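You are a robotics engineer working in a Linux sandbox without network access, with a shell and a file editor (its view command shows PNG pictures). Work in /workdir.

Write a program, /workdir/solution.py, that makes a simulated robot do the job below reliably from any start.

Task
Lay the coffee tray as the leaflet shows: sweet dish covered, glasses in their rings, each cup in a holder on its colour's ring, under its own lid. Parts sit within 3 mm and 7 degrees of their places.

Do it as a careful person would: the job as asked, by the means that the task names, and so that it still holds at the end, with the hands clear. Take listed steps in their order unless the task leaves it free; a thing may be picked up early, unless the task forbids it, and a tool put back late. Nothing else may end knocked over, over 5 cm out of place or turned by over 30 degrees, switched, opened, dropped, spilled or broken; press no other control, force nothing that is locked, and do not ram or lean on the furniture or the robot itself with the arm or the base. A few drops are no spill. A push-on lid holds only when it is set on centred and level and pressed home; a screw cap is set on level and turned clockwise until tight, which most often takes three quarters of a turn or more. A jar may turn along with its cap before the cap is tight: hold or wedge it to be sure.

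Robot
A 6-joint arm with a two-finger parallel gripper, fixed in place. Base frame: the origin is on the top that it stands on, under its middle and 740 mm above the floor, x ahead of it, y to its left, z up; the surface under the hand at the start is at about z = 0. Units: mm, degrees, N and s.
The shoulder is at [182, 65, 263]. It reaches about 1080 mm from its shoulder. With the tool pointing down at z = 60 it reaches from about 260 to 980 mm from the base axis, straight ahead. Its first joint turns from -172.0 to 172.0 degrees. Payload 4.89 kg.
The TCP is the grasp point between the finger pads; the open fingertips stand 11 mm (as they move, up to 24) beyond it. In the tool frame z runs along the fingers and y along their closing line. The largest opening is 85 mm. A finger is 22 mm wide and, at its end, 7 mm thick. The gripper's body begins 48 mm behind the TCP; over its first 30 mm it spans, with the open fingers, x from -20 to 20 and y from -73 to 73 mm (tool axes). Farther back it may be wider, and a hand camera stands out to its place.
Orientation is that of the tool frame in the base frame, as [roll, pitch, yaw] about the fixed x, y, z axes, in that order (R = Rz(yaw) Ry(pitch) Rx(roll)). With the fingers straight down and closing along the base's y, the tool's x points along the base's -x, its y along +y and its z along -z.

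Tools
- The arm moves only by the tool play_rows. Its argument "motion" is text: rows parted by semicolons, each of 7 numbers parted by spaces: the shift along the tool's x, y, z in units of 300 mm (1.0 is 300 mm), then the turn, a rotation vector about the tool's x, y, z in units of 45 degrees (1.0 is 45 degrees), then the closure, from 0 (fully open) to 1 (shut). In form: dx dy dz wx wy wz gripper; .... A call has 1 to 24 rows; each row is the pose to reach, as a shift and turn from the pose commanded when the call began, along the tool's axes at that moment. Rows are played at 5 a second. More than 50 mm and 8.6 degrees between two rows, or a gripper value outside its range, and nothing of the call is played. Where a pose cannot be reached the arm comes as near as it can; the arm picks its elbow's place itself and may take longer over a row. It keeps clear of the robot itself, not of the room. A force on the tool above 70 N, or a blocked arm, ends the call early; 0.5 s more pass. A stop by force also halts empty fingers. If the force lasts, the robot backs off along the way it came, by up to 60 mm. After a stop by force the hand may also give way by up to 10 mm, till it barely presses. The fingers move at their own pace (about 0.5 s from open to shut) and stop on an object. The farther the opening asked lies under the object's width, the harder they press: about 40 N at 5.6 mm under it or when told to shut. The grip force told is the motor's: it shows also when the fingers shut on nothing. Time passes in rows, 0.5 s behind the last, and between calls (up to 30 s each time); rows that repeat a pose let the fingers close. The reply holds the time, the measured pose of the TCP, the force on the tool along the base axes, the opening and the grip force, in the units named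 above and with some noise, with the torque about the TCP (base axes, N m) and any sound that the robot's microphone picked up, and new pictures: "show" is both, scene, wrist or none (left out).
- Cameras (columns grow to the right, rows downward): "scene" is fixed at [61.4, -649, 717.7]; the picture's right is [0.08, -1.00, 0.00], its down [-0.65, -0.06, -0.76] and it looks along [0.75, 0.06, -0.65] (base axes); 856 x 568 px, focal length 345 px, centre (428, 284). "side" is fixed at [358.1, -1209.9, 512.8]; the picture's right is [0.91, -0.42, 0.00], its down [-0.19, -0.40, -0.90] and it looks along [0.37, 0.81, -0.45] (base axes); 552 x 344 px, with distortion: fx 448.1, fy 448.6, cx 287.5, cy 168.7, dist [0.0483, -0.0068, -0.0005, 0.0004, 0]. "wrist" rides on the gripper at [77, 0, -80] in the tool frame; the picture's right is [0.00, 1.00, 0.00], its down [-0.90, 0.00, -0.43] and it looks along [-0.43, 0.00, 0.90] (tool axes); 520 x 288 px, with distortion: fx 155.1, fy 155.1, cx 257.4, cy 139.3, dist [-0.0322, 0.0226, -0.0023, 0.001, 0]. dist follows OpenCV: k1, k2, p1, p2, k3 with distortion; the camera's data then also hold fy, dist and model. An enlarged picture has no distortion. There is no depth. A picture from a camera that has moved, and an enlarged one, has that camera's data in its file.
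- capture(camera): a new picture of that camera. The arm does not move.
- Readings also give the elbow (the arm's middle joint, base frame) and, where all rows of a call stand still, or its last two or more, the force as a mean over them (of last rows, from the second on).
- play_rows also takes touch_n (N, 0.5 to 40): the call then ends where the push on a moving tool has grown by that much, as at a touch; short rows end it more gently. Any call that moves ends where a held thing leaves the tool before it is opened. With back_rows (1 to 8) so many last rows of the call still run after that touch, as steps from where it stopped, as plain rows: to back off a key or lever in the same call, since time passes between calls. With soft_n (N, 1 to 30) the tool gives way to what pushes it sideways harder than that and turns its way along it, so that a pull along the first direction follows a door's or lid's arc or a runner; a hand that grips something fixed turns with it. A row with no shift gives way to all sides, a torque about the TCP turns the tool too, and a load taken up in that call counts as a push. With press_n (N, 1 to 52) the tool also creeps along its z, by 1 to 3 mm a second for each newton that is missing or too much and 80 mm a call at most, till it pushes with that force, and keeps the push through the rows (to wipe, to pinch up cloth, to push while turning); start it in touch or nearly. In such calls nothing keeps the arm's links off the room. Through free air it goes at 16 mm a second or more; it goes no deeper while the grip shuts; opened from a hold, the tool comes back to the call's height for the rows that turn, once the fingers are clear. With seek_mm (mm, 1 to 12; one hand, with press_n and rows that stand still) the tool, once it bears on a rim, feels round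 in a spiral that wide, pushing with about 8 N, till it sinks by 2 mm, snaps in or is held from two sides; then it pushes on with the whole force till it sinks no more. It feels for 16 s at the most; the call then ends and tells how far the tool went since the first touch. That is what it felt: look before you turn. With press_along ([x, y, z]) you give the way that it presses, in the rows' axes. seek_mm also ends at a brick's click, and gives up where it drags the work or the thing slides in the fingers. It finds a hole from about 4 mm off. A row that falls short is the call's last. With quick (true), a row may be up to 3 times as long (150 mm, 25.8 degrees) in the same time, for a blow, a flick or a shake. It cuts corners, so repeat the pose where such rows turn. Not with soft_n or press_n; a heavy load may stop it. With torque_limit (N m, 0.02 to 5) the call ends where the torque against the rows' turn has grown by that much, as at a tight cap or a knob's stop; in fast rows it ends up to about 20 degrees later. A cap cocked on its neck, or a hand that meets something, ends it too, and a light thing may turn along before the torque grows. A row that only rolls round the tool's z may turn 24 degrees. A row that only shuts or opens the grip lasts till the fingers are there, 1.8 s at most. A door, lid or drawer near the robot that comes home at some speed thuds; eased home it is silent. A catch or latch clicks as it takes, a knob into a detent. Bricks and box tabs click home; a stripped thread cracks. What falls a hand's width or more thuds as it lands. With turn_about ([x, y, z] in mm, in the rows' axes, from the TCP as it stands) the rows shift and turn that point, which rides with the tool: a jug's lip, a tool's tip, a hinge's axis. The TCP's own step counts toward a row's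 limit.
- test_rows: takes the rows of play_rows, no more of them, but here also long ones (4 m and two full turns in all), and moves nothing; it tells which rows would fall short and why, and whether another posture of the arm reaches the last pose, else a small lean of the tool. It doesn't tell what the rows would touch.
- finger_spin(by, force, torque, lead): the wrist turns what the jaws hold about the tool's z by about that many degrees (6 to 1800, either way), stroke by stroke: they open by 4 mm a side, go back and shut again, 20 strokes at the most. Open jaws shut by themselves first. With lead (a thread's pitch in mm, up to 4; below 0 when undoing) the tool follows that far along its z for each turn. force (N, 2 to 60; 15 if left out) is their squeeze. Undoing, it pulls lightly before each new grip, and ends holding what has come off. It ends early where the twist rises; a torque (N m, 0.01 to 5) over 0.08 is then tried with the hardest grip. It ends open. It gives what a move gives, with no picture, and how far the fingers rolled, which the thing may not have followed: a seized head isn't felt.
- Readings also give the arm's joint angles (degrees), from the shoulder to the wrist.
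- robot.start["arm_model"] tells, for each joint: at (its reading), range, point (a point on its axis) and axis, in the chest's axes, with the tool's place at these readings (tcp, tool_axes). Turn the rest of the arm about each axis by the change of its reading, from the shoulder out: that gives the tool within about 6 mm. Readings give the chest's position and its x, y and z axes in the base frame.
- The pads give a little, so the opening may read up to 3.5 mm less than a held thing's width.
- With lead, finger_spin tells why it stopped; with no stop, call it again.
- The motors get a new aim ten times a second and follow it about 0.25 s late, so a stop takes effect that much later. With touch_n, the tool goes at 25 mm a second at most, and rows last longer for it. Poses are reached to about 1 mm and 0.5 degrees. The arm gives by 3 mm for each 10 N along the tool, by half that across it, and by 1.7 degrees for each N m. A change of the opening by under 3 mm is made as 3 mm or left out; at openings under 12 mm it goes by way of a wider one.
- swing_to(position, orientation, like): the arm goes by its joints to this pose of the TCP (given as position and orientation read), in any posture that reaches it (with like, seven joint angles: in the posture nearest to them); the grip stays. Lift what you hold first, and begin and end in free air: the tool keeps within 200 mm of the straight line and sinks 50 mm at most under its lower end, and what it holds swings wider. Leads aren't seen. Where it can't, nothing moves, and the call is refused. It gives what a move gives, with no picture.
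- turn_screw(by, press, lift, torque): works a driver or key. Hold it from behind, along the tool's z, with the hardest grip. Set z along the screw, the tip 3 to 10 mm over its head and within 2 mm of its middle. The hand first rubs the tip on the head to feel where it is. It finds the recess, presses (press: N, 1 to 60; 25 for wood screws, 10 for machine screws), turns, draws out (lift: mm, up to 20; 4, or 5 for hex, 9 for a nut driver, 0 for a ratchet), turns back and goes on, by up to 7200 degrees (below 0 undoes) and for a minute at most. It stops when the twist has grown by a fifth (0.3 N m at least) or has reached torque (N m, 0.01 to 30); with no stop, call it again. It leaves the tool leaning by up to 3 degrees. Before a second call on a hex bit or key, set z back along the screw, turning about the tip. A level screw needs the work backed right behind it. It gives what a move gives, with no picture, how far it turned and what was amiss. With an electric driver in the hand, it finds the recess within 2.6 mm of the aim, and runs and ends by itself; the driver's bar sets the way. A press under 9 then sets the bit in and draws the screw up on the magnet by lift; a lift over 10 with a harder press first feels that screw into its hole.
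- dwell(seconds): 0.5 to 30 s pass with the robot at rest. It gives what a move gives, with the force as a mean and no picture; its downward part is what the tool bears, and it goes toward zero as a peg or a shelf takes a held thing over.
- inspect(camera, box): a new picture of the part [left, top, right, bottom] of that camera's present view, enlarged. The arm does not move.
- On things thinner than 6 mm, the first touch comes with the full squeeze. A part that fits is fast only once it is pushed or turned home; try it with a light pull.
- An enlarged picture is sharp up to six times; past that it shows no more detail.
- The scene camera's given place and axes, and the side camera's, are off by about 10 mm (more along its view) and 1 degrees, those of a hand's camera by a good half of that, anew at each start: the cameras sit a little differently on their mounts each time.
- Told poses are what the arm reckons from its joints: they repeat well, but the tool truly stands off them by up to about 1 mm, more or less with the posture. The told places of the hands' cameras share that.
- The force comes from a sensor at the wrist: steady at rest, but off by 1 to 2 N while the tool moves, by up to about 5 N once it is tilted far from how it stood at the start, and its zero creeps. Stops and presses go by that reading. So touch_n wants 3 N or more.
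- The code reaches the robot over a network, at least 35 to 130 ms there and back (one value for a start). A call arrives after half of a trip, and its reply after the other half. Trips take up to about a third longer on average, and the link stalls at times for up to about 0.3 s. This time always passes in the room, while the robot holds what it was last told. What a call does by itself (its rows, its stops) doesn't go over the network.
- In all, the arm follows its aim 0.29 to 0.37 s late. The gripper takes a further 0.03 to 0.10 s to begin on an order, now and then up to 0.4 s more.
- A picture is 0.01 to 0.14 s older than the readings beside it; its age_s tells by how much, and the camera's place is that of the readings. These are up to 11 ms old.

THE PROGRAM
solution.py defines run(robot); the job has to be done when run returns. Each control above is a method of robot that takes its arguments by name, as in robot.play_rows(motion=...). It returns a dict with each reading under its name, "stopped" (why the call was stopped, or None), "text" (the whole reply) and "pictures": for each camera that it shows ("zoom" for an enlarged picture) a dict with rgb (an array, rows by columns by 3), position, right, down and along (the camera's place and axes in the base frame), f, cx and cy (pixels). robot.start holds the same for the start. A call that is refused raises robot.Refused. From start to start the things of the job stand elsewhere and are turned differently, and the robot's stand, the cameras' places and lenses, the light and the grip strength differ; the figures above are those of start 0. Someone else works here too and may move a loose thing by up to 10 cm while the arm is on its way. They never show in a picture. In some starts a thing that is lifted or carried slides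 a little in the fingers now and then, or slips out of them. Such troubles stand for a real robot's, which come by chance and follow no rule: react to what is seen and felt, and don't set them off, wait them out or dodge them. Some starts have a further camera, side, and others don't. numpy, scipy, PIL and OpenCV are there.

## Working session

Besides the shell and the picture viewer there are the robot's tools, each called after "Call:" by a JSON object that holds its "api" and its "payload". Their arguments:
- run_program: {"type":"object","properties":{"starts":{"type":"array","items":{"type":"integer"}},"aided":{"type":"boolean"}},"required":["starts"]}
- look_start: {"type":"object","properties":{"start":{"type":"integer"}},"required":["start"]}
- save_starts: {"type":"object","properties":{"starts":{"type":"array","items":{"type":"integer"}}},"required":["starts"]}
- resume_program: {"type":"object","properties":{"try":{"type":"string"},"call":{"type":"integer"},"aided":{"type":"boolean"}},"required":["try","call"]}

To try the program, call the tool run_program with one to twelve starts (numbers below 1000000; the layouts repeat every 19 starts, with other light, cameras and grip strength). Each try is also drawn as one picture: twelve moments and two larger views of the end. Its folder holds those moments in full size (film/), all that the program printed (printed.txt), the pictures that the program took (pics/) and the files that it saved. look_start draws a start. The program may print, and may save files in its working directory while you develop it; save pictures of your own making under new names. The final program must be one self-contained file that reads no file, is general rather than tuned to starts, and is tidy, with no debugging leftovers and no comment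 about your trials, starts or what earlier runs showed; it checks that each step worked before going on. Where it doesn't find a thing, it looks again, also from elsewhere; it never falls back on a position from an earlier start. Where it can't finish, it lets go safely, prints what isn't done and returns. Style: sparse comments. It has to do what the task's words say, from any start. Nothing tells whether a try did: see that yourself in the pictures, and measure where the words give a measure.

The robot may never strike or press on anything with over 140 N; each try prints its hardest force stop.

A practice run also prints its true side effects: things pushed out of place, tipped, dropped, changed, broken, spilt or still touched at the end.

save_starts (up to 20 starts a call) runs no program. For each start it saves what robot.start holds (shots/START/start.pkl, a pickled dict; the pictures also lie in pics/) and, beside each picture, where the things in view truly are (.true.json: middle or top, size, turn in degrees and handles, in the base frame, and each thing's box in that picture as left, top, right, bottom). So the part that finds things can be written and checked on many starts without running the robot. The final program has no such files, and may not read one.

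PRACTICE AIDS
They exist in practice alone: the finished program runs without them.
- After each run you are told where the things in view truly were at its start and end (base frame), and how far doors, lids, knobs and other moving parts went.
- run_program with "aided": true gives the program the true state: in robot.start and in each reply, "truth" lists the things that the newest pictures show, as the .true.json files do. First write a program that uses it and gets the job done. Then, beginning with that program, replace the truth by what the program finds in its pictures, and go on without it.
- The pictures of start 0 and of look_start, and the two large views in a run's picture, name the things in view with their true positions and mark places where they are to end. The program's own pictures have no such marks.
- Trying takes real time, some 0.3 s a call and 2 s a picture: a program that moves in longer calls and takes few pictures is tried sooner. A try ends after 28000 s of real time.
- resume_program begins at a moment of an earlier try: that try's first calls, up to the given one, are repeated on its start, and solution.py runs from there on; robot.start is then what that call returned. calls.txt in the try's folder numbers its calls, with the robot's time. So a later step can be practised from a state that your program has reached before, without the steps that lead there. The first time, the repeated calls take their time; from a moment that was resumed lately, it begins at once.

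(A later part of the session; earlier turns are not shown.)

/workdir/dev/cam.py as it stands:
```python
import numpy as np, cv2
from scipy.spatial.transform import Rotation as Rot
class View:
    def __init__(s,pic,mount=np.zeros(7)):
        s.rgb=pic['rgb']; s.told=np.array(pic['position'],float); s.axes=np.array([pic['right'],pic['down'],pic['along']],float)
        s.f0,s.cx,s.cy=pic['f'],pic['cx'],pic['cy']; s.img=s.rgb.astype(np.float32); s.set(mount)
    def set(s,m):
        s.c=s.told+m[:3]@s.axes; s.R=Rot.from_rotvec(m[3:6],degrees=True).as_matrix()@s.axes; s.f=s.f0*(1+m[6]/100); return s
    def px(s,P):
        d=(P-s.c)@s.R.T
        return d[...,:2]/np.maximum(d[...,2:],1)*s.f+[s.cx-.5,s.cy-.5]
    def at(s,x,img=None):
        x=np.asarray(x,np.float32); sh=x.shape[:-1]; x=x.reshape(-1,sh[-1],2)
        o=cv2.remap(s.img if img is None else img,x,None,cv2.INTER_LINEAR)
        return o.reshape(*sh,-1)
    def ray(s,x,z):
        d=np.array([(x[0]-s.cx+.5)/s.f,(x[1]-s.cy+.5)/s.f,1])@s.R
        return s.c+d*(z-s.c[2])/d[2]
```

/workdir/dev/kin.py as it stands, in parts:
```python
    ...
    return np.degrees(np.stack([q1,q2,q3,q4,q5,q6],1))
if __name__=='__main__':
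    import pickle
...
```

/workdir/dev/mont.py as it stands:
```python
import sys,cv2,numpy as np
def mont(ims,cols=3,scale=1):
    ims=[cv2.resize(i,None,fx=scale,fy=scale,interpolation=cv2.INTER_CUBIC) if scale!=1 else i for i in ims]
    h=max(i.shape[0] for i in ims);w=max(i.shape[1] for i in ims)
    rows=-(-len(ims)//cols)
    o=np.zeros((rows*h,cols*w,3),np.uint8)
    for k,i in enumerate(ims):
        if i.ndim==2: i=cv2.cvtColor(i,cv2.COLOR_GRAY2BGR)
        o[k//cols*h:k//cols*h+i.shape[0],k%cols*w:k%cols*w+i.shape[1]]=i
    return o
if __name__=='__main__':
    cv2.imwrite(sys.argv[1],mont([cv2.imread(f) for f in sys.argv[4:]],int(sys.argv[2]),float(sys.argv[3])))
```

View /tmp/m.png

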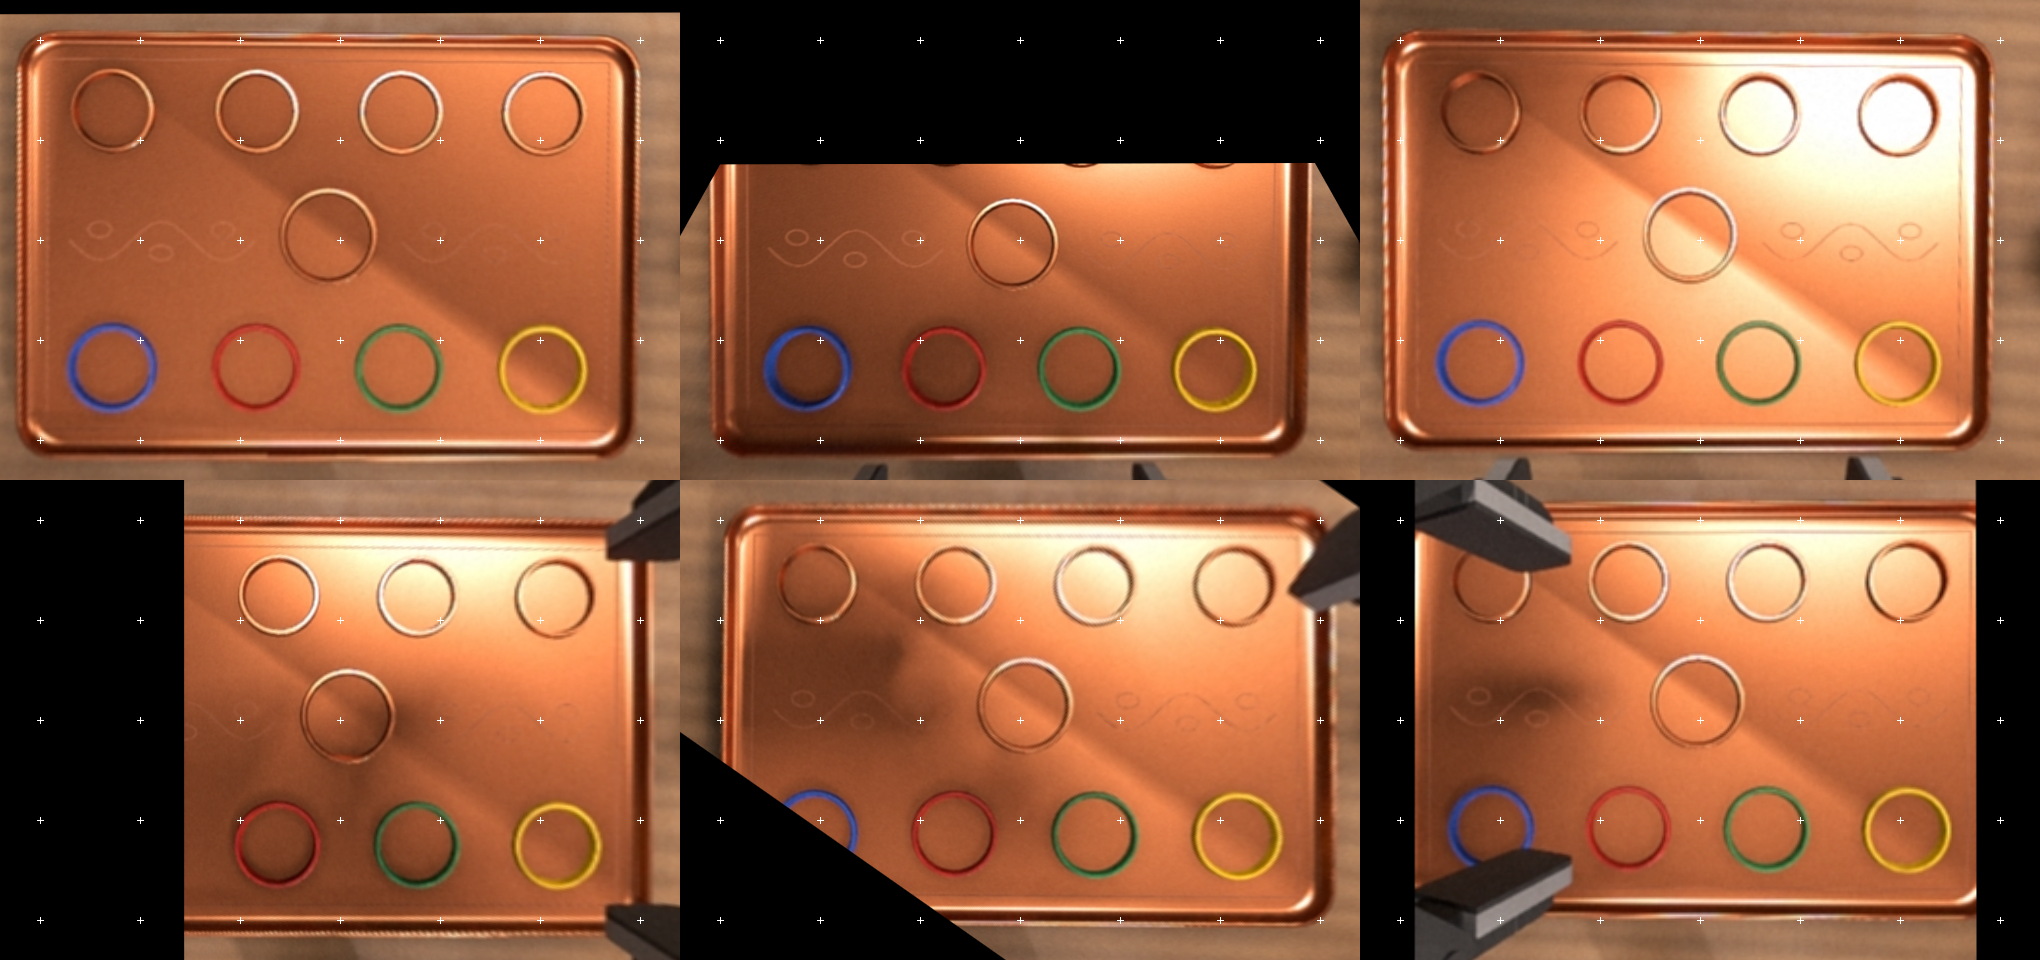

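```bash
cd /workdir; cat > /tmp/cal.py <<'E'
import sys; sys.path.insert(0,'/workdir/dev')
import pickle,cv2
from mont import mont
from cam import *
from scipy.optimize import least_squares, minimize
np.set_printoptions(suppress=True,precision=2,linewidth=150)
o=pickle.load(open('/workdir/runs/004_start12/out.pkl','rb'))['out']
def field(img,s):
    g=cv2.GaussianBlur(img,(0,0),s)
    gx=cv2.Sobel(g,cv2.CV_32F,1,0)/8;gy=cv2.Sobel(g,cv2.CV_32F,0,1)/8
    D=np.dstack([(gx*gx-gy*gy).sum(2),2*(gx*gy).sum(2)])
    m=np.sqrt(np.hypot(D[...,0],D[...,1]))+1e-3
    return D*(np.sqrt(m)/m**2)[...,None]
V=[View(x['pic']) for x in o if x['tag']=='cal']
for w in V: w.F=field(w.img,.7)
ph=np.linspace(0,2*np.pi,90,endpoint=False); E=np.stack([np.cos(ph),np.sin(ph),0*ph],1); T=np.stack([-np.sin(ph),np.cos(ph),0*ph],1)
def ringpts(w,C,ri,ro,h):
    f=(E@(w.c-C))
    zo=np.where(f>ro,0,h); zi=np.where(f>ri,h,0)
    P=np.vstack([C+E*ro+zo[:,None]*[0,0,1],C+E*ri+zi[:,None]*[0,0,1]])
    x=w.px(P);t=w.px(P+np.vstack([T,T])*.1)-x;a=2*np.arctan2(t[:,0],-t[:,1])
    return x,np.stack([np.cos(a),np.sin(a)],1)
def sc(w,x,n,d): return (w.at(x[None]+d[:,None],w.F)*n).sum(2).mean(1)
def meas(w,C,dims,L):
    x,n=ringpts(w,C,*dims)
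    if x.min()<3 or x[:,0].max()>516 or x[:,1].max()>285: return None
    d0=np.zeros(2)
    for span,st in ((L,1),(1,.1)):
        g=np.arange(-span,span+.01,st);d=d0+np.stack(np.meshgrid(g,g),-1).reshape(-1,2)
        s=sc(w,x,n,d);d0=d[s.argmax()]
    return w.px(C)+d0,s.max()
def rings(p):
    x,y,z,yaw,su,v1,v2,v3=p
    a=np.radians(yaw);u=np.array([np.cos(a),np.sin(a),0]);v=np.array([-u[1],u[0],0])
    return np.array([[x,y,z]+u*su*k+v*v1 for k in(-1.5,-.5,.5,1.5)]+[[x,y,z]+u*su*k+v*v2 for k in(-1.5,-.5,.5,1.5)]+[[x,y,z]+v*v3])
dims=[[19.5,22,3]]*4+[[18,20.5,3]]*4+[[21.5,24,3]]
p=np.array([619,-279,14,45,73,-65,65,0.]);m=np.zeros(7)
for it in range(4):
    M=[]
    for i,w in enumerate(V):
        for k,C in enumerate(rings(p)):
            r=meas(w,C,dims[k],25 if it==0 else 4)
            if r and r[1]>1.5: M.append((i,k,*r[0],r[1]))
    M=np.array(M)
    def res(q):
        R=rings(np.r_[q[:6],-q[5],q[6]]);[w.set(q[7:]) for w in V]
        return np.concatenate([(V[int(i)].px(R[int(k)])-[x,y])*np.linalg.norm(R[int(k)]-V[int(i)].c)/V[int(i)].f for i,k,x,y,s in M])
    s=least_squares(res,np.r_[p[:6],p[7],m],loss='soft_l1',f_scale=.3);r=res(s.x).reshape(-1,2)
    p=np.r_[s.x[:6],-s.x[5],s.x[6]];m=s.x[7:]
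    print(len(M),p,m,np.median(abs(r)),r.std())
    for grp in ([0,1,2,3],[4,5,6,7],[8]):
        def f(d):
            t=0
            for i,k,x,y,_ in M:
                if k in grp:
                    w=V[int(i)];C=rings(p)[int(k)];X,n=ringpts(w,C,*d);t+=sc(w,X,n,np.array([[x,y]-w.px(C)]))[0]
            return -t
        d=minimize(f,dims[grp[0]],method='Nelder-Mead',options=dict(xatol=.02,fatol=.1)).x
        for k in grp:dims[k]=d
        print('  ',d)
for i in range(len(V)): print(i,r[M[:,0]==i].mean(0),r[M[:,0]==i].std(0),M[M[:,0]==i,4])
pickle.dump((p,m),open('/tmp/cal.pkl','wb'))
E
python3 /tmp/cal.py
```

```text
82 [ 615.19 -277.52   15.31   45.19   74.72  -67.08   67.08    1.91] [  1.73  -2.55 -15.78   0.89  -0.63   0.35  -1.07] 0.5039560380070904 1.1088887870359936
   [20.93 22.53  2.94]
   [19.49 21.38  2.49]
   [23.18 25.26  2.96]
83 [ 615.01 -277.03   17.78   45.26   74.89  -66.75   66.75    1.64] [  1.65  -1.99 -19.06   0.94  -0.67   0.34  -0.71] 0.6368432127286492 1.1173379398151022
   [20.58 22.51  2.53]
   [19.53 21.31  2.45]
   [23.22 25.3   2.31]
83 [ 615.12 -277.24   16.02   45.33   75.13  -67.14   67.14    1.94] [  1.62  -2.14 -18.57   0.92  -0.68   0.37  -0.71] 0.6797068532621791 1.063538567458213
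   [20.39 22.74  2.11]
   [19.61 21.41  2.35]
   [23.32 25.38  2.3 ]
83 [ 615.21 -277.16   16.77   45.23   74.9   -67.09   67.09    1.9 ] [  1.41  -2.03 -18.41   0.89  -0.7    0.26  -0.7 ] 0.6190004376312079 1.0661235328442824
   [20.07 22.76  1.6 ]
   [19.54 21.34  2.34]
   [23.21 25.3   2.34]
0 [-0.24 -0.  ] [0.59 0.64] [5.46 3.94 5.28 5.97 5.41 7.75 7.87 6.63 5.15]
1 [-0.17  0.45] [0.59 1.05] [5.33 3.7  5.27 6.44 6.12]
2 [-0.17 -0.03] [0.64 0.82] [4.94 3.97 4.97 6.58 6.14]
3 [0.19 0.02] [1.14 1.31] [5.72 5.23 6.66 5.29 3.15 5.48 6.98 8.01 5.2 ]
4 [0.22 0.46] [0.75 0.97] [4.27 4.82 6.24 7.34 6.65 6.61 5.36]
5 [ 0.45 -0.62] [0.81 1.15] [3.73 4.23 4.55 3.3  5.51 6.14 3.84 4.57]
6 [-0.32 -0.18] [1.16 0.77] [3.92 5.84 6.13 4.04 5.93 6.23 6.85 5.14]
7 [0.16 0.51] [0.91 1.25] [5.52 3.91 5.34 6.15 7.98 6.59 6.14 5.16]
8 [-0.25  0.07] [1.21 0.35] [4.84 3.62 5.18 2.78 5.72 7.2  5.53]
9 [0.1 0.1] [1.49 1.29] [3.76 3.91 5.59 6.27 2.5  6.27 6.39 6.99 5.02]
10 [-0.65 -0.14] [1.4  0.61] [3.73 3.64 4.3  6.61 2.84 4.64 7.4  4.58]
```

```bash
cd /workdir; cat >> /tmp/cal.py <<'E'
R0=rings(p)
for name,use in (('base',[]),('cxy',[0,1]),('k1',[2]),('asp',[3]),('all',[0,1,2,3])):
    def res(q):
        R=np.c_[q[:18].reshape(9,2),np.full(9,q[18])];[w.set(q[19:26]) for w in V]
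        e=np.zeros(4);e[use]=q[26:]
        out=[]
        for i,k,x,y,s in M:
            w=V[int(i)];X=w.px(R[int(k)]);n=(X-[w.cx,w.cy])/w.f
            X=X+w.f*(e[:2]/100+n*(n@n)*e[2]/100+n*[0,e[3]/100])
            out.append((X-[x,y])*np.linalg.norm(R[int(k)]-w.c)/w.f)
        return np.concatenate(out)
    s=least_squares(res,np.r_[R0[:,:2].ravel(),p[2],m,np.zeros(len(use))],loss='soft_l1',f_scale=.3);r=res(s.x).reshape(-1,2)
    print(name,s.x[18:],np.median(abs(r)),r.std())
    if name in('base','all'):print(((s.x[:18].reshape(9,2)-[619,-279])@np.array([[.7071,-.7071],[.7071,.7071]])).T)
for i in range(len(V)): print(i,V[i].f0,V[i].cx,V[i].cy,r[M[:,0]==i].T)
E
python3 /tmp/cal.py | tail -31
```

```text
base [ 17.03   1.62  -1.57 -19.37   0.78  -0.62   0.15  -0.08] 0.29885587960141036 0.961777156157298
[[-113.18  -38.56   35.58  112.22 -113.55  -38.81   35.31  109.62   -1.28]
 [ -63.73  -62.54  -62.26  -63.17   71.01   71.28   69.66   70.7     5.84]]
cxy [ 17.05   1.64  -1.52 -19.47   0.81  -0.65   0.15  -0.03   0.06   0.09] 0.3009909044160742 0.9602761048330726
k1 [ 17.01   1.61  -1.66 -19.04   0.8   -0.63   0.15  -0.15  -0.27] 0.29584254660891507 0.9632340529222654
asp [ 17.03   1.62  -1.57 -19.37   0.78  -0.62   0.15  -0.08  -0.02] 0.296655736005181 0.9614461436660026
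all [ 17.07   1.66  -1.53 -19.09   0.97  -0.69   0.15  -0.02   0.15   0.36  -0.56  -0.08] 0.28711695047179764 0.9596620356237809
[[-113.05  -38.5    35.5   112.16 -113.55  -38.8    35.25  109.57   -1.28]
 [ -63.69  -62.5   -62.18  -63.11   70.99   71.18   69.56   70.72    5.78]]
0 342.4 261.1 282.7 [[ 0.07  0.13 -0.11  0.43  0.25 -0.08 -1.32 -2.37  0.02]
 [-0.15  0.79 -0.08 -0.43 -0.48 -0.5   1.98  0.56 -0.47]]
1 252.5 261.0 227.8 [[-0.05 -0.16 -0.06  0.16 -0.08]
 [-0.05  1.47  0.34 -0.04 -0.32]]
2 201.2 260.5 181.6 [[ 0.03 -0.34  0.09 -0.03 -0.03]
 [-0.09 -1.31  0.74 -0.13 -0.16]]
3 236.4 260.9 213.4 [[-0.05 -0.19  0.14  3.05 -2.53 -0.19 -0.02  0.27  0.48]
 [ 1.02  0.83 -0.1   1.78  0.51 -2.9  -0.24 -0.53  0.28]]
4 235.0 260.9 212.1 [[ 1.43 -0.24  0.06 -0.11  0.19 -0.57 -0.13]
 [ 0.09  0.9  -0.05  0.34  0.68  0.45 -0.11]]
5 214.2 260.1 180.9 [[ 1.51  1.39 -0.16 -0.18 -0.21  0.47  0.67 -0.04]
 [-0.13 -1.45 -0.4  -2.9   0.19 -0.58 -0.45 -0.07]]
6 234.9 291.8 212.0 [[-2.09 -0.55  0.16 -0.5   0.04 -0.96  0.17  0.22]
 [-0.31  0.41 -0.19  0.2  -0.4   0.11  0.09 -0.6 ]]
7 232.8 223.5 209.9 [[-0.03  0.45  0.29 -0.25 -0.26  0.46 -0.    0.11]
 [-0.06  1.5   0.3  -0.48 -0.29  0.65  0.71  2.2 ]]
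8 236.2 262.5 213.2 [[-0.42 -1.42 -0.02  0.36  0.07 -0.75  0.08]
 [-0.22 -0.14  1.64 -0.28 -0.28  0.83 -0.17]]
9 219.3 261.6 171.1 [[ 3.47  1.25  0.05  0.13 -2.7   0.32 -0.12 -0.1   0.2 ]
 [-2.43  0.29  0.07  0.55  1.35  0.34 -0.13  0.01  0.81]]
10 205.5 300.1 185.4 [[-3.56 -1.32 -1.81  0.27  0.17  0.23  1.05 -0.01]
 [ 1.03 -1.53  0.   -0.39 -0.93 -0.4   2.85 -0.27]]
```

```bash
cd /workdir; cat > /tmp/a.py <<'E'
import sys; sys.path.insert(0,'dev')
import pickle,cv2,numpy as np
from mont import mont
L=[]
for s in range(12):
    d=pickle.load(open(f'shots/{s}/start.pkl','rb'))
    L.append(d['pictures']['wrist']['rgb'][...,::-1])
o=pickle.load(open('runs/004_start12/out.pkl','rb'))['out']
L+=[cv2.resize(o[4]['pic']['rgb'][120:216,x:x+173,::-1],(520,288),interpolation=cv2.INTER_CUBIC) for x in (90,260)]
L+=[cv2.resize(o[2]['pic']['rgb'][0:96,x:x+173,::-1],(520,288),interpolation=cv2.INTER_CUBIC) for x in (90,)]
cv2.imwrite('/tmp/m.png',mont(L,3))
E
python3 /tmp/a.py
```

```text
(no output)
```

View /tmp/m.png

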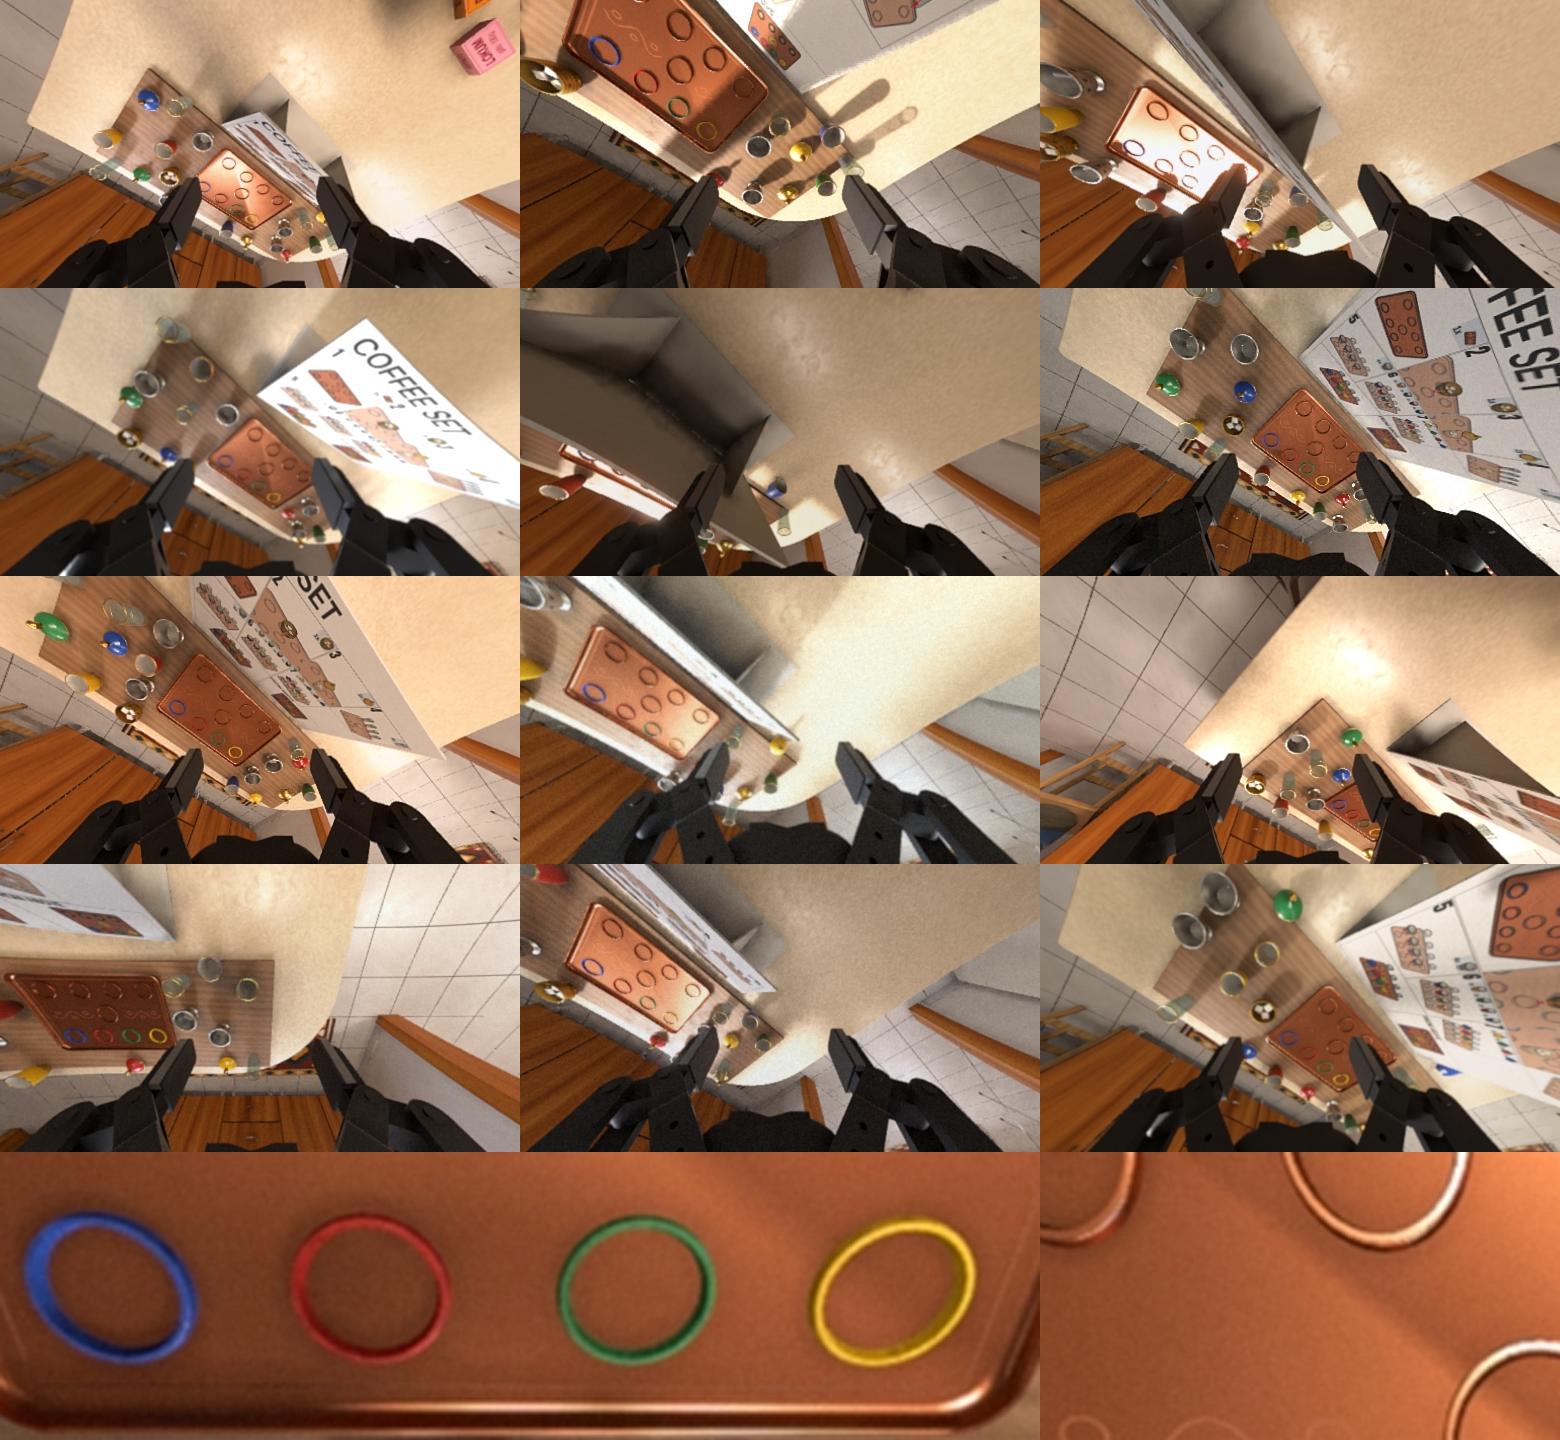

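```bash
cd /workdir; cat > /tmp/cal2.py <<'E'
import sys; sys.path.insert(0,'/workdir/dev')
import pickle,cv2
from cam import *
from scipy.optimize import least_squares, minimize
np.set_printoptions(suppress=True,precision=2,linewidth=150)
o=pickle.load(open('/workdir/runs/004_start12/out.pkl','rb'))['out']
V=[View(x['pic']) for x in o if x['tag']=='cal']
ph=np.linspace(0,2*np.pi,90,endpoint=False); E=np.stack([np.cos(ph),np.sin(ph),0*ph],1)
def meas(w,C,R,paint):
    C=C.copy(); d=np.linspace(-5,5,31)
    for it in range(5):
        x=w.px(C+E[:,None]*(R+d)[None,:,None])
        if x.min()<0 or x[...,0].max()>519 or x[...,1].max()>288: return None
        I=np.log(w.at(x)+15)
        bg=I[:,:3].mean(1)[:,None]*(.5-d/10)[:,None]+I[:,-3:].mean(1)[:,None]*(.5+d/10)[:,None]
        r=I-bg
        if paint: r=r-.8*r.mean(2,keepdims=True)
        q=np.linalg.norm(r,axis=2); q=np.maximum(q-.3*q.max(1,keepdims=True),0); s=q.max(1)
        off=(q@d)/q.sum(1); A=np.c_[E[:,:2],np.ones(90)]; wt=np.ones(90)
        for k in range(4):
            b=np.linalg.lstsq(A*wt[:,None],off*wt,rcond=None)[0]; e=off-A@b; wt=1/np.sqrt(1+(e/.4)**2)
        C[:2]+=b[:2]
    return w.px(C),np.median(abs(e)),R+b[2]
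def rings(p):
    x,y,z,yaw,su,v1,v3=p
    a=np.radians(yaw);u=np.array([np.cos(a),np.sin(a),0]);v=np.array([-u[1],u[0],0])
    return np.array([[x,y,z]+u*su*k-v*v1 for k in(-1.5,-.5,.5,1.5)]+[[x,y,z]+u*su*k+v*v1 for k in(-1.5,-.5,.5,1.5)]+[[x,y,z]+v*v3])
dims=[21.5]*4+[20.4]*4+[24.2]
p=np.array([615,-277,17,45.2,74.8,67,2]);m=np.array([1.6,-1.6,-19,.8,-.6,.15,0])
[w.set(m) for w in V]
for it in range(3):
    M=[]
    for i,w in enumerate(V):
        for k,C in enumerate(rings(p)):
            r=meas(w,C,dims[k],k<4)
            if r and r[1]<.4: M.append((i,k,*r[0],r[1],r[2]))
    M=np.array(M)
    def res(q):
        R=rings(q[:7]);[w.set(q[7:]) for w in V]
        return np.concatenate([(V[int(i)].px(R[int(k)])-[x,y])*np.linalg.norm(R[int(k)]-V[int(i)].c)/V[int(i)].f for i,k,x,y,s,_ in M])
    s=least_squares(res,np.r_[p,m],loss='soft_l1',f_scale=.3);r=res(s.x).reshape(-1,2)
    p=s.x[:7];m=s.x[7:]
    print(len(M),p,m,np.median(abs(r)),r.std(),np.array([M[M[:,1]==k,5].mean() for k in range(9)]))
for i in range(len(V)): print(i,r[M[:,0]==i].mean(0),r[M[:,0]==i].std(0),M[M[:,0]==i,4])
pickle.dump((p,m),open('/tmp/cal.pkl','wb'))
E
python3 /tmp/cal2.py
```

```text
79 [ 615.37 -277.18   16.39   45.05   74.79   66.89    2.72] [  1.3   -0.98 -19.9    0.66  -0.68   0.11   0.21] 0.23847247723736403 0.34817870023954595 [21.26 20.96 21.25 21.13 19.64 19.66 19.94 20.34 23.3 ]
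80 [ 615.37 -277.2    16.42   45.07   74.8    66.88    2.74] [  1.3   -1.04 -19.75   0.67  -0.69   0.12   0.13] 0.23032945713606315 0.34362334864134275 [21.32 21.05 21.35 21.21 19.7  19.76 20.04 20.42 23.43]
80 [ 615.37 -277.2    16.42   45.07   74.8    66.88    2.74] [  1.3   -1.05 -19.75   0.67  -0.69   0.12   0.13] 0.22959770481380481 0.34384742796087686 [21.32 21.05 21.34 21.21 19.7  19.75 20.03 20.42 23.42]
0 [-0.18  0.08] [0.24 0.36] [0.05 0.09 0.04 0.13 0.25 0.09 0.09 0.26 0.11]
1 [-0.06 -0.08] [0.24 0.28] [0.06 0.11 0.04 0.24 0.14]
2 [ 0.07 -0.18] [0.33 0.29] [0.06 0.17 0.07 0.27 0.14]
3 [ 0.4  -0.04] [0.19 0.4 ] [0.03 0.05 0.07 0.17 0.19 0.33 0.23 0.21]
4 [-0.02  0.28] [0.28 0.23] [0.09 0.05 0.24 0.13 0.24 0.28 0.21]
5 [-0.08 -0.29] [0.28 0.34] [0.05 0.12 0.06 0.24 0.25 0.19 0.28 0.37]
6 [-0.18 -0.08] [0.28 0.19] [0.06 0.05 0.18 0.21 0.31 0.27 0.26]
7 [ 0.13 -0.06] [0.27 0.37] [0.05 0.06 0.04 0.18 0.17 0.3  0.33 0.33]
8 [0.1  0.05] [0.36 0.35] [0.05 0.12 0.03 0.37 0.24 0.21 0.16]
9 [0.02 0.13] [0.21 0.26] [0.09 0.08 0.02 0.25 0.27 0.17 0.25 0.27 0.2 ]
10 [-0.25 -0.2 ] [0.26 0.43] [0.17 0.12 0.05 0.11 0.32 0.2  0.16]
```

```bash
cd /workdir; cat > /tmp/a.py <<'E'
import sys; sys.path.insert(0,'dev')
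import pickle,cv2
from mont import mont
from cam import *
o=pickle.load(open('runs/004_start12/out.pkl','rb'))['out']
p,m=pickle.load(open('/tmp/cal.pkl','rb'))
L=[]
def tri(A):
    M=np.zeros((3,3));b=np.zeros(3)
    for i,x in A:
        w=View(o[i]['pic'],m);d=w.ray(x,0)-w.c;d/=np.linalg.norm(d);Q=np.eye(3)-np.outer(d,d);M+=Q;b+=Q@w.c
    return np.linalg.solve(M,b)
dish=tri([(34,(177+90,215)),(35,(175+90,198)),(36,(175+90,187))]);print('dish rim',dish)
dl=tri([(37,(272+90,199)),(38,(85+90,180)),(40,(156+90,107))]);print('dlid tip',dl)
for i,c in [(39,(768,-120)),(45,(768,-120)),(42,(883,-132)),(41,(872,-29)),(46,(496,-498)),(49,dish[:2]),(50,dl[:2]),(40,dl[:2])]:
    w=View(o[i]['pic'],m if i<45 else np.zeros(7))
    C=np.array([*c,12.]);d=C-w.c;d[2]=0;d/=np.linalg.norm(d);r=np.cross(d,[0,0,1])
    U,H=np.meshgrid(np.arange(-42,42,1/6),np.arange(85,-25,-1/6))
    im=w.at(w.px(C+U[...,None]*r+H[...,None]*[0,0,1])).astype(np.uint8)[...,::-1].copy()
    for a in range(-40,41,10):
        for b in range(-20,81,10): cv2.drawMarker(im,(int((a+42)*6),int((85-b)*6)),(255,255,0) if a and b else (0,0,255),cv2.MARKER_CROSS,7)
    print(i,np.degrees(np.arctan2(w.c[2]-35,np.linalg.norm((C-w.c)[:2]))))
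    L.append(im)
cv2.imwrite('/tmp/m.png',mont(L,4))
E
python3 /tmp/a.py
```

```text
dish rim [ 745.14242537 -406.89392899   45.96860258]
dlid tip [945.80871833 -58.39448957  58.91644559]
39 30.230404922825787
45 21.157806290263732
42 25.060180933798584
41 20.284844082795566
46 30.694201066454255
49 27.00290079308477
50 19.48026644203915
40 19.157351580653938
```

View /tmp/m.png

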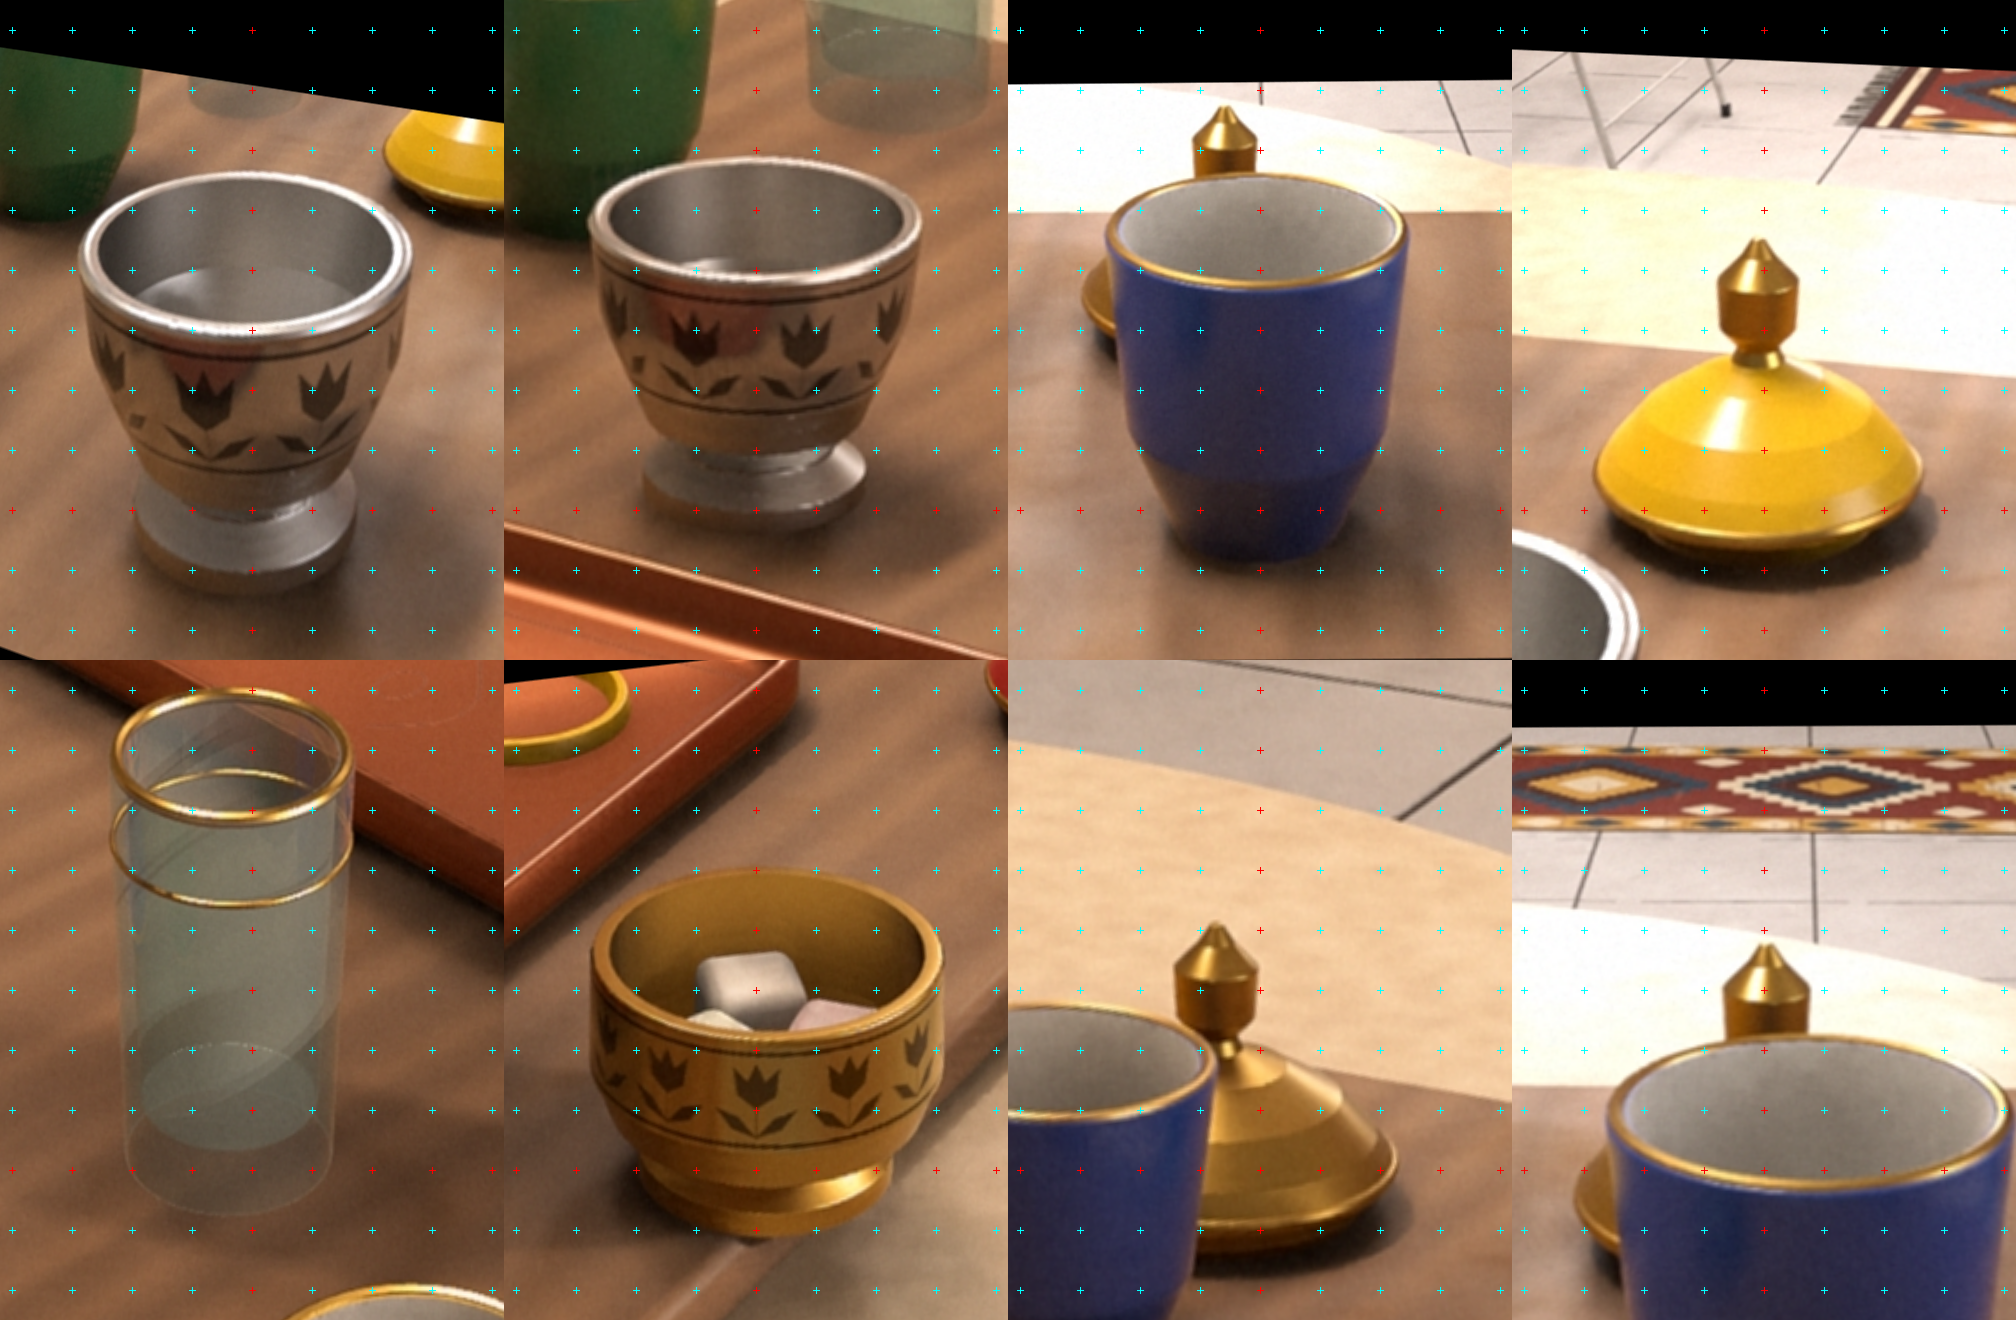

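```bash
mkdir -p /workdir/src; cd /workdir; cat > src/a_base.py <<'E'
"""Lays the coffee tray in the leaflet's order: dish, cover, glasses, holders, cups, lids."""
from dataclasses import dataclass, replace
from itertools import product

import cv2
import numpy as np
from scipy import ndimage
from scipy.optimize import least_squares
from scipy.spatial.transform import Rotation

X, Y, Z = np.eye(3)


def unit(v):
    return v / np.maximum(np.linalg.norm(v, axis=-1, keepdims=True), 1e-9)


def norm(v):
    return np.linalg.norm(v, axis=-1)


def dot(a, b):
    return (a * b).sum(-1)


def turn(rotvec):
    return Rotation.from_rotvec(rotvec, degrees=True).as_matrix()


def rotvec(R):
    return Rotation.from_matrix(R).as_rotvec(degrees=True)


def angle(a, b):
    return np.degrees(np.arccos(np.clip(dot(a, b), -1, 1)))


def wrap(degrees):
    return (degrees + 180) % 360 - 180


def heading(v):
    return np.degrees(np.arctan2(v[..., 1], v[..., 0]))


def compass(degrees):
    a = np.radians(degrees)
    return np.stack([np.cos(a), np.sin(a), 0 * a], -1)


def upon(axis):
    """The least turn that takes z onto this axis."""
    hinge = np.cross(Z, axis) + 1e-7 * X
    return turn(unit(hinge) * angle(Z, axis)[..., None])


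def grid(*axes):
    return np.stack(np.meshgrid(*axes, indexing='ij'), -1).reshape(-1, len(axes))


def span(half, step):
    return np.arange(-(half // step), half // step + 1) * float(step)
E
cat > /tmp/shape0.py <<'E'
import sys; sys.path[:0]=['/workdir/dev','/workdir/src']
from a_base import *
from cam import View
CELL=.25
class Shape:
    def __init__(s,outline,clear=False,beads=()):
        o=np.array(outline,float); s.rz=o[:,:2]; s.marked=o[:,2]>0; s.clear=clear; s.beads=beads
        d=unit(np.diff(s.rz,axis=0)); s.normal=np.c_[d[:,1],-d[:,0]]
        m=np.zeros((320,160),np.uint8); cv2.fillPoly(m,[np.round((s.rz+[0,2])/CELL).astype(np.int32)],1)
        m=np.hstack([m[:,:0:-1],m]); s.solid=ndimage.binary_erosion(m,iterations=2)[:,159:]
    def seen(s,P,eye):
        Q=P[:,None]+unit(eye-P)[:,None]*np.arange(1.5,70,1.)[None,:,None]
        i=np.clip(((Q[...,2]+2)/CELL+.5).astype(int),0,319);j=np.clip((np.hypot(Q[...,0],Q[...,1])/CELL+.5).astype(int),0,159)
        return ~s.solid[i,j].any(1)
    def contour(s,eye,step=2.):
        P,T=[],[]
        for k,(r,z) in enumerate(s.rz[1:-1],1):
            e=compass(np.linspace(0,360,max(4,int(6.3*r/step)),endpoint=False)); p=e*r+z*Z
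            f=[dot(e*n[0]+n[1]*Z,eye-p)>0 for n in s.normal[k-1:k+1]]
            ok=(f[0]!=f[1])|(s.marked[k]&(f[0]|s.clear))
            P.append(p[ok]);T.append(np.cross(Z,e)[ok])
        for r,z in s.beads:
            e=compass(np.linspace(0,360,int(6.3*r/step),endpoint=False));P.append(e*r+z*Z);T.append(np.cross(Z,e))
        rho=np.hypot(*eye[:2])+1e-6
        for a,b,n in zip(s.rz,s.rz[1:],s.normal):
            if n[0]<.05: continue
            c=(a[0]-n[1]*(eye[2]-a[1])/n[0])/rho; k=int(round(norm(b-a)/step))
            if abs(c)<1 and k:
                q=a+(b-a)*((np.arange(k)+.5)/k)[:,None]
                for sg in(-1,1):
                    e=compass(heading(eye)+sg*np.degrees(np.arccos(c)))
                    P.append(q[:,:1]*e+q[:,1:]*Z);T.append(np.tile(unit((b-a)[0]*e+(b-a)[1]*Z),(k,1)))
        P,T=np.vstack(P),np.vstack(T)
        ok=np.ones(len(P),bool) if s.clear else s.seen(P,eye)
        return P[ok],T[ok]
OUT=dict(
holder=[(0,0,0),(18.5,0,0),(18.5,3,1),(13,8,0),(13,9,0),(18,14,0),(24,29,0),(27,42,0),(27.5,43.8,1),(26,45,0),(24.5,44,1),(21.5,27,0),(15,12,1),(0,12,0)],
cup=[(0,0,0),(14,0,0),(21.3,15,0),(25.3,46.7,1),(24.2,48,0),(23,47,1),(19.3,15,0),(12,3,0),(0,3,0)],
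lid=[(0,0,0),(21.5,0,0),(21.5,5,0),(26,5,0),(27.2,6.2,1),(25.8,7.5,1),(21.5,16,0),(13,22,0),(4,25,1),(3.5,27,0),(6.5,30,0),(6.8,37,1),(1,43,0),(0,43,0)],
cover=[(0,0,0),(25,0,0),(25,5,0),(29.5,5,0),(30.7,6.2,1),(29,7.5,1),(22,17,0),(13,24,0),(4,28,1),(3.5,30,0),(7,33,0),(7.2,40,1),(1,47,0),(0,47,0)],
glass=[(0,0,0),(17,0,0),(20.3,64.7,1),(19.2,66,0),(18,65,1),(15,10,1),(0,10,0)],
dish=[(0,0,0),(21,0,0),(21,3,1),(18.5,7,0),(24,11,0),(29.5,21,0),(29.3,34,1),(26.3,34,1),(26.3,21,0),(20,11,0),(0,11,0)])
def field(img,s=.8):
    g=cv2.GaussianBlur(np.log(img+20),(0,0),s)
    gx=cv2.Sobel(g,cv2.CV_32F,1,0)/8;gy=cv2.Sobel(g,cv2.CV_32F,0,1)/8
    D=np.dstack([(gx*gx-gy*gy).sum(2),2*(gx*gy).sum(2)])
    m=np.sqrt(np.hypot(D[...,0],D[...,1]))+1e-6
    return D/(m*(m+.08))[...,None]
def proj(w,sh,c,R):
    P,T=sh.contour((w.c-c)@R); P=P@R.T+c;T=T@R.T
    x=w.px(P);t=unit(w.px(P+.1*T)-x)
    return x,np.stack([t[:,1]**2-t[:,0]**2,-2*t[:,0]*t[:,1]],1)
if __name__=='__main__':
    import pickle
    from mont import mont
    from scipy.optimize import minimize
    np.set_printoptions(suppress=True,precision=1,linewidth=200)
    o=pickle.load(open('/workdir/runs/004_start12/out.pkl','rb'))['out']
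    p,m=pickle.load(open('/tmp/cal.pkl','rb'))
    sets=dict(holder=[(i,(768,-120)) for i in(22,23,24,39,45)],cup=[(i,(595,-532)) for i in(28,29,30,47)]+[(42,(883,-132))],
      lid=[(i,(399,-489)) for i in(31,32,33,48)]+[(41,(872,-29)),(43,(861,-269))],glass=[(i,(496,-498)) for i in(25,26,27,46)],dish=[(i,(745,-407)) for i in(34,35,36,44,49)],cover=[(i,(946,-58.4)) for i in(37,38,40,50)])
    L=[]
    for n,S in sets.items():
        out=np.array(OUT[n],float); beads=[(19.8,51)] if n=='glass' else []
        V=[View(o[i]['pic'],m if i<45 else np.zeros(7)) for i,_ in S];C=[np.array([*c,12.]) for _,c in S]
        for w in V: w.F=field(w.img,1.); w.d=np.zeros(2)
        def total(out,beads):
            sh=Shape(out,n=='glass',beads);t=0
            for w,c in zip(V,C):
                x,nn=proj(w,sh,c,np.eye(3));t+=((w.at(x+w.d,w.F)*nn).sum(1)-.15).sum()
            return t
        for it in range(4):
            sh=Shape(out,n=='glass',beads)
            for w,c,(i,_) in zip(V,C,S):
                x,nn=proj(w,sh,c,np.eye(3))
                for half,st,bl in((60 if i>=45 else 8,2,3),(3,.5,.7),(.5,.1,.1)) if it==0 else ((1.5,.25,.1),):
                    d=w.d+grid(span(half,st),span(half,st));w.d=d[(w.at(x+d[:,None],cv2.GaussianBlur(w.F,(0,0),bl))*nn).sum((1,2)).argmax()]
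            if it==3:break
            for k in range(1,len(out)-1):
                for ax in(0,1):
                    if out[k,1]==0 and ax==1: continue
                    best=[]
                    for dl in(0,-.2,.2,-.5,.5):
                        q=out.copy();q[k,ax]+=dl;best.append((total(q,beads)-.3*abs(dl)-.5*(q[k,ax]-OUT[n][k][ax])**2,dl))
                    out[k,ax]+=max(best)[1]
            if beads: beads=max(([(beads[0][0]+a,beads[0][1]+b)] for a in(0,-.3,.3) for b in(0,-.5,.5)),key=lambda b:total(out,b))
        print(n,[tuple(float(round(v,1)) for v in r) for r in out],beads,np.array([w.d for w in V]).tolist())
        for w,c in list(zip(V,C))[-4:]:
            x,nn=proj(w,sh,c,np.eye(3));x=x+w.d;im=cv2.resize(w.rgb[...,::-1],None,fx=1.5,fy=1.5,interpolation=cv2.INTER_CUBIC)
            for q in x: cv2.circle(im,tuple(int(v) for v in(q+.5)*1.5*16-8),12,(0,255,0),-1,cv2.LINE_AA,4)
            L.append(cv2.getRectSubPix(im,(335,335),tuple(float(v) for v in (x.min(0)+x.max(0))/2*1.5)))
    cv2.imwrite('/tmp/m.png',mont(L,6))
E
time python3 /tmp/shape0.py
```

```text
holder [(0.0, 0.0, 0.0), (18.2, 0.0, 0.0), (18.7, 3.0, 1.0), (13.0, 8.0, 0.0), (13.3, 9.0, 0.0), (19.0, 13.3, 0.0), (25.5, 27.5, 0.0), (26.8, 43.2, 0.0), (27.5, 43.3, 1.0), (26.7, 45.2, 0.0), (24.7, 44.2, 1.0), (21.3, 27.0, 0.0), (15.9, 11.1, 1.0), (0.0, 12.0, 0.0)] [] [[-3.65, -3.6], [-3.9, -1.1], [-3.35, -0.85], [-4.35, 0.5], [0.7, -9.9]]
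cup [(0.0, 0.0, 0.0), (15.0, 0.0, 0.0), (21.7, 15.7, 0.0), (25.1, 46.7, 1.0), (24.2, 48.0, 0.0), (23.0, 47.2, 1.0), (19.3, 15.0, 0.0), (12.0, 3.0, 0.0), (0.0, 3.0, 0.0)] [] [[-4.9, -5.6], [-5.1, -2.75], [-4.5, -1.6], [-12.35, -7.2], [-1.5, -0.95]]
lid [(0.0, 0.0, 0.0), (21.0, 0.0, 0.0), (21.5, 5.2, 0.0), (27.2, 6.2, 0.0), (26.9, 6.2, 1.0), (26.2, 7.0, 1.0), (20.5, 15.3, 0.0), (12.5, 21.6, 0.0), (4.5, 24.6, 1.0), (3.3, 27.4, 0.0), (6.3, 29.8, 0.0), (7.0, 38.0, 1.0), (2.0, 44.0, 0.0), (0.0, 43.0, 0.0)] [] [[-2.55, -2.4], [-3.4, -2.35], [-2.55, -1.2], [-16.45, -15.05], [-3.3, -0.30000000000000004], [-1.5, -1.3]]
glass [(0.0, 0.0, 0.0), (17.4, 0.0, 0.0), (19.8, 64.5, 1.0), (19.7, 66.7, 0.0), (19.5, 65.5, 1.0), (14.8, 8.8, 1.0), (0.0, 10.0, 0.0)] [(20.1, 51)] [[-0.9, -1.75], [-1.6, -2.1], [-0.55, -2.95], [-11.3, -11.35]]
dish [(0.0, 0.0, 0.0), (22.2, 0.0, 0.0), (22.2, 2.5, 1.0), (18.7, 7.0, 0.0), (24.2, 11.0, 0.0), (29.7, 20.3, 0.0), (28.8, 34.2, 1.0), (26.1, 34.4, 1.0), (26.8, 21.2, 0.0), (20.0, 11.0, 0.0), (0.0, 11.0, 0.0)] [] [[-1.0, 9.35], [0.4, 8.55], [0.25, 7.9], [-2.8, -7.6], [6.75, -5.25]]
cover [(0.0, 0.0, 0.0), (23.8, 0.0, 0.0), (25.0, 5.0, 0.0), (29.5, 5.2, 0.0), (30.3, 6.4, 1.0), (30.5, 6.3, 1.0), (21.5, 16.1, 0.0), (13.0, 23.8, 0.0), (4.0, 28.0, 1.0), (3.7, 29.3, 0.0), (6.0, 33.7, 0.0), (7.4, 40.0, 1.0), (1.2, 47.2, 0.0), (0.0, 47.0, 0.0)] [] [[13.8, 5.35], [4.4, 2.8], [13.65, -7.699999999999999], [-14.0, 25.7]]
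real	0m16.936s
user	0m16.574s
sys	0m0.256s
```

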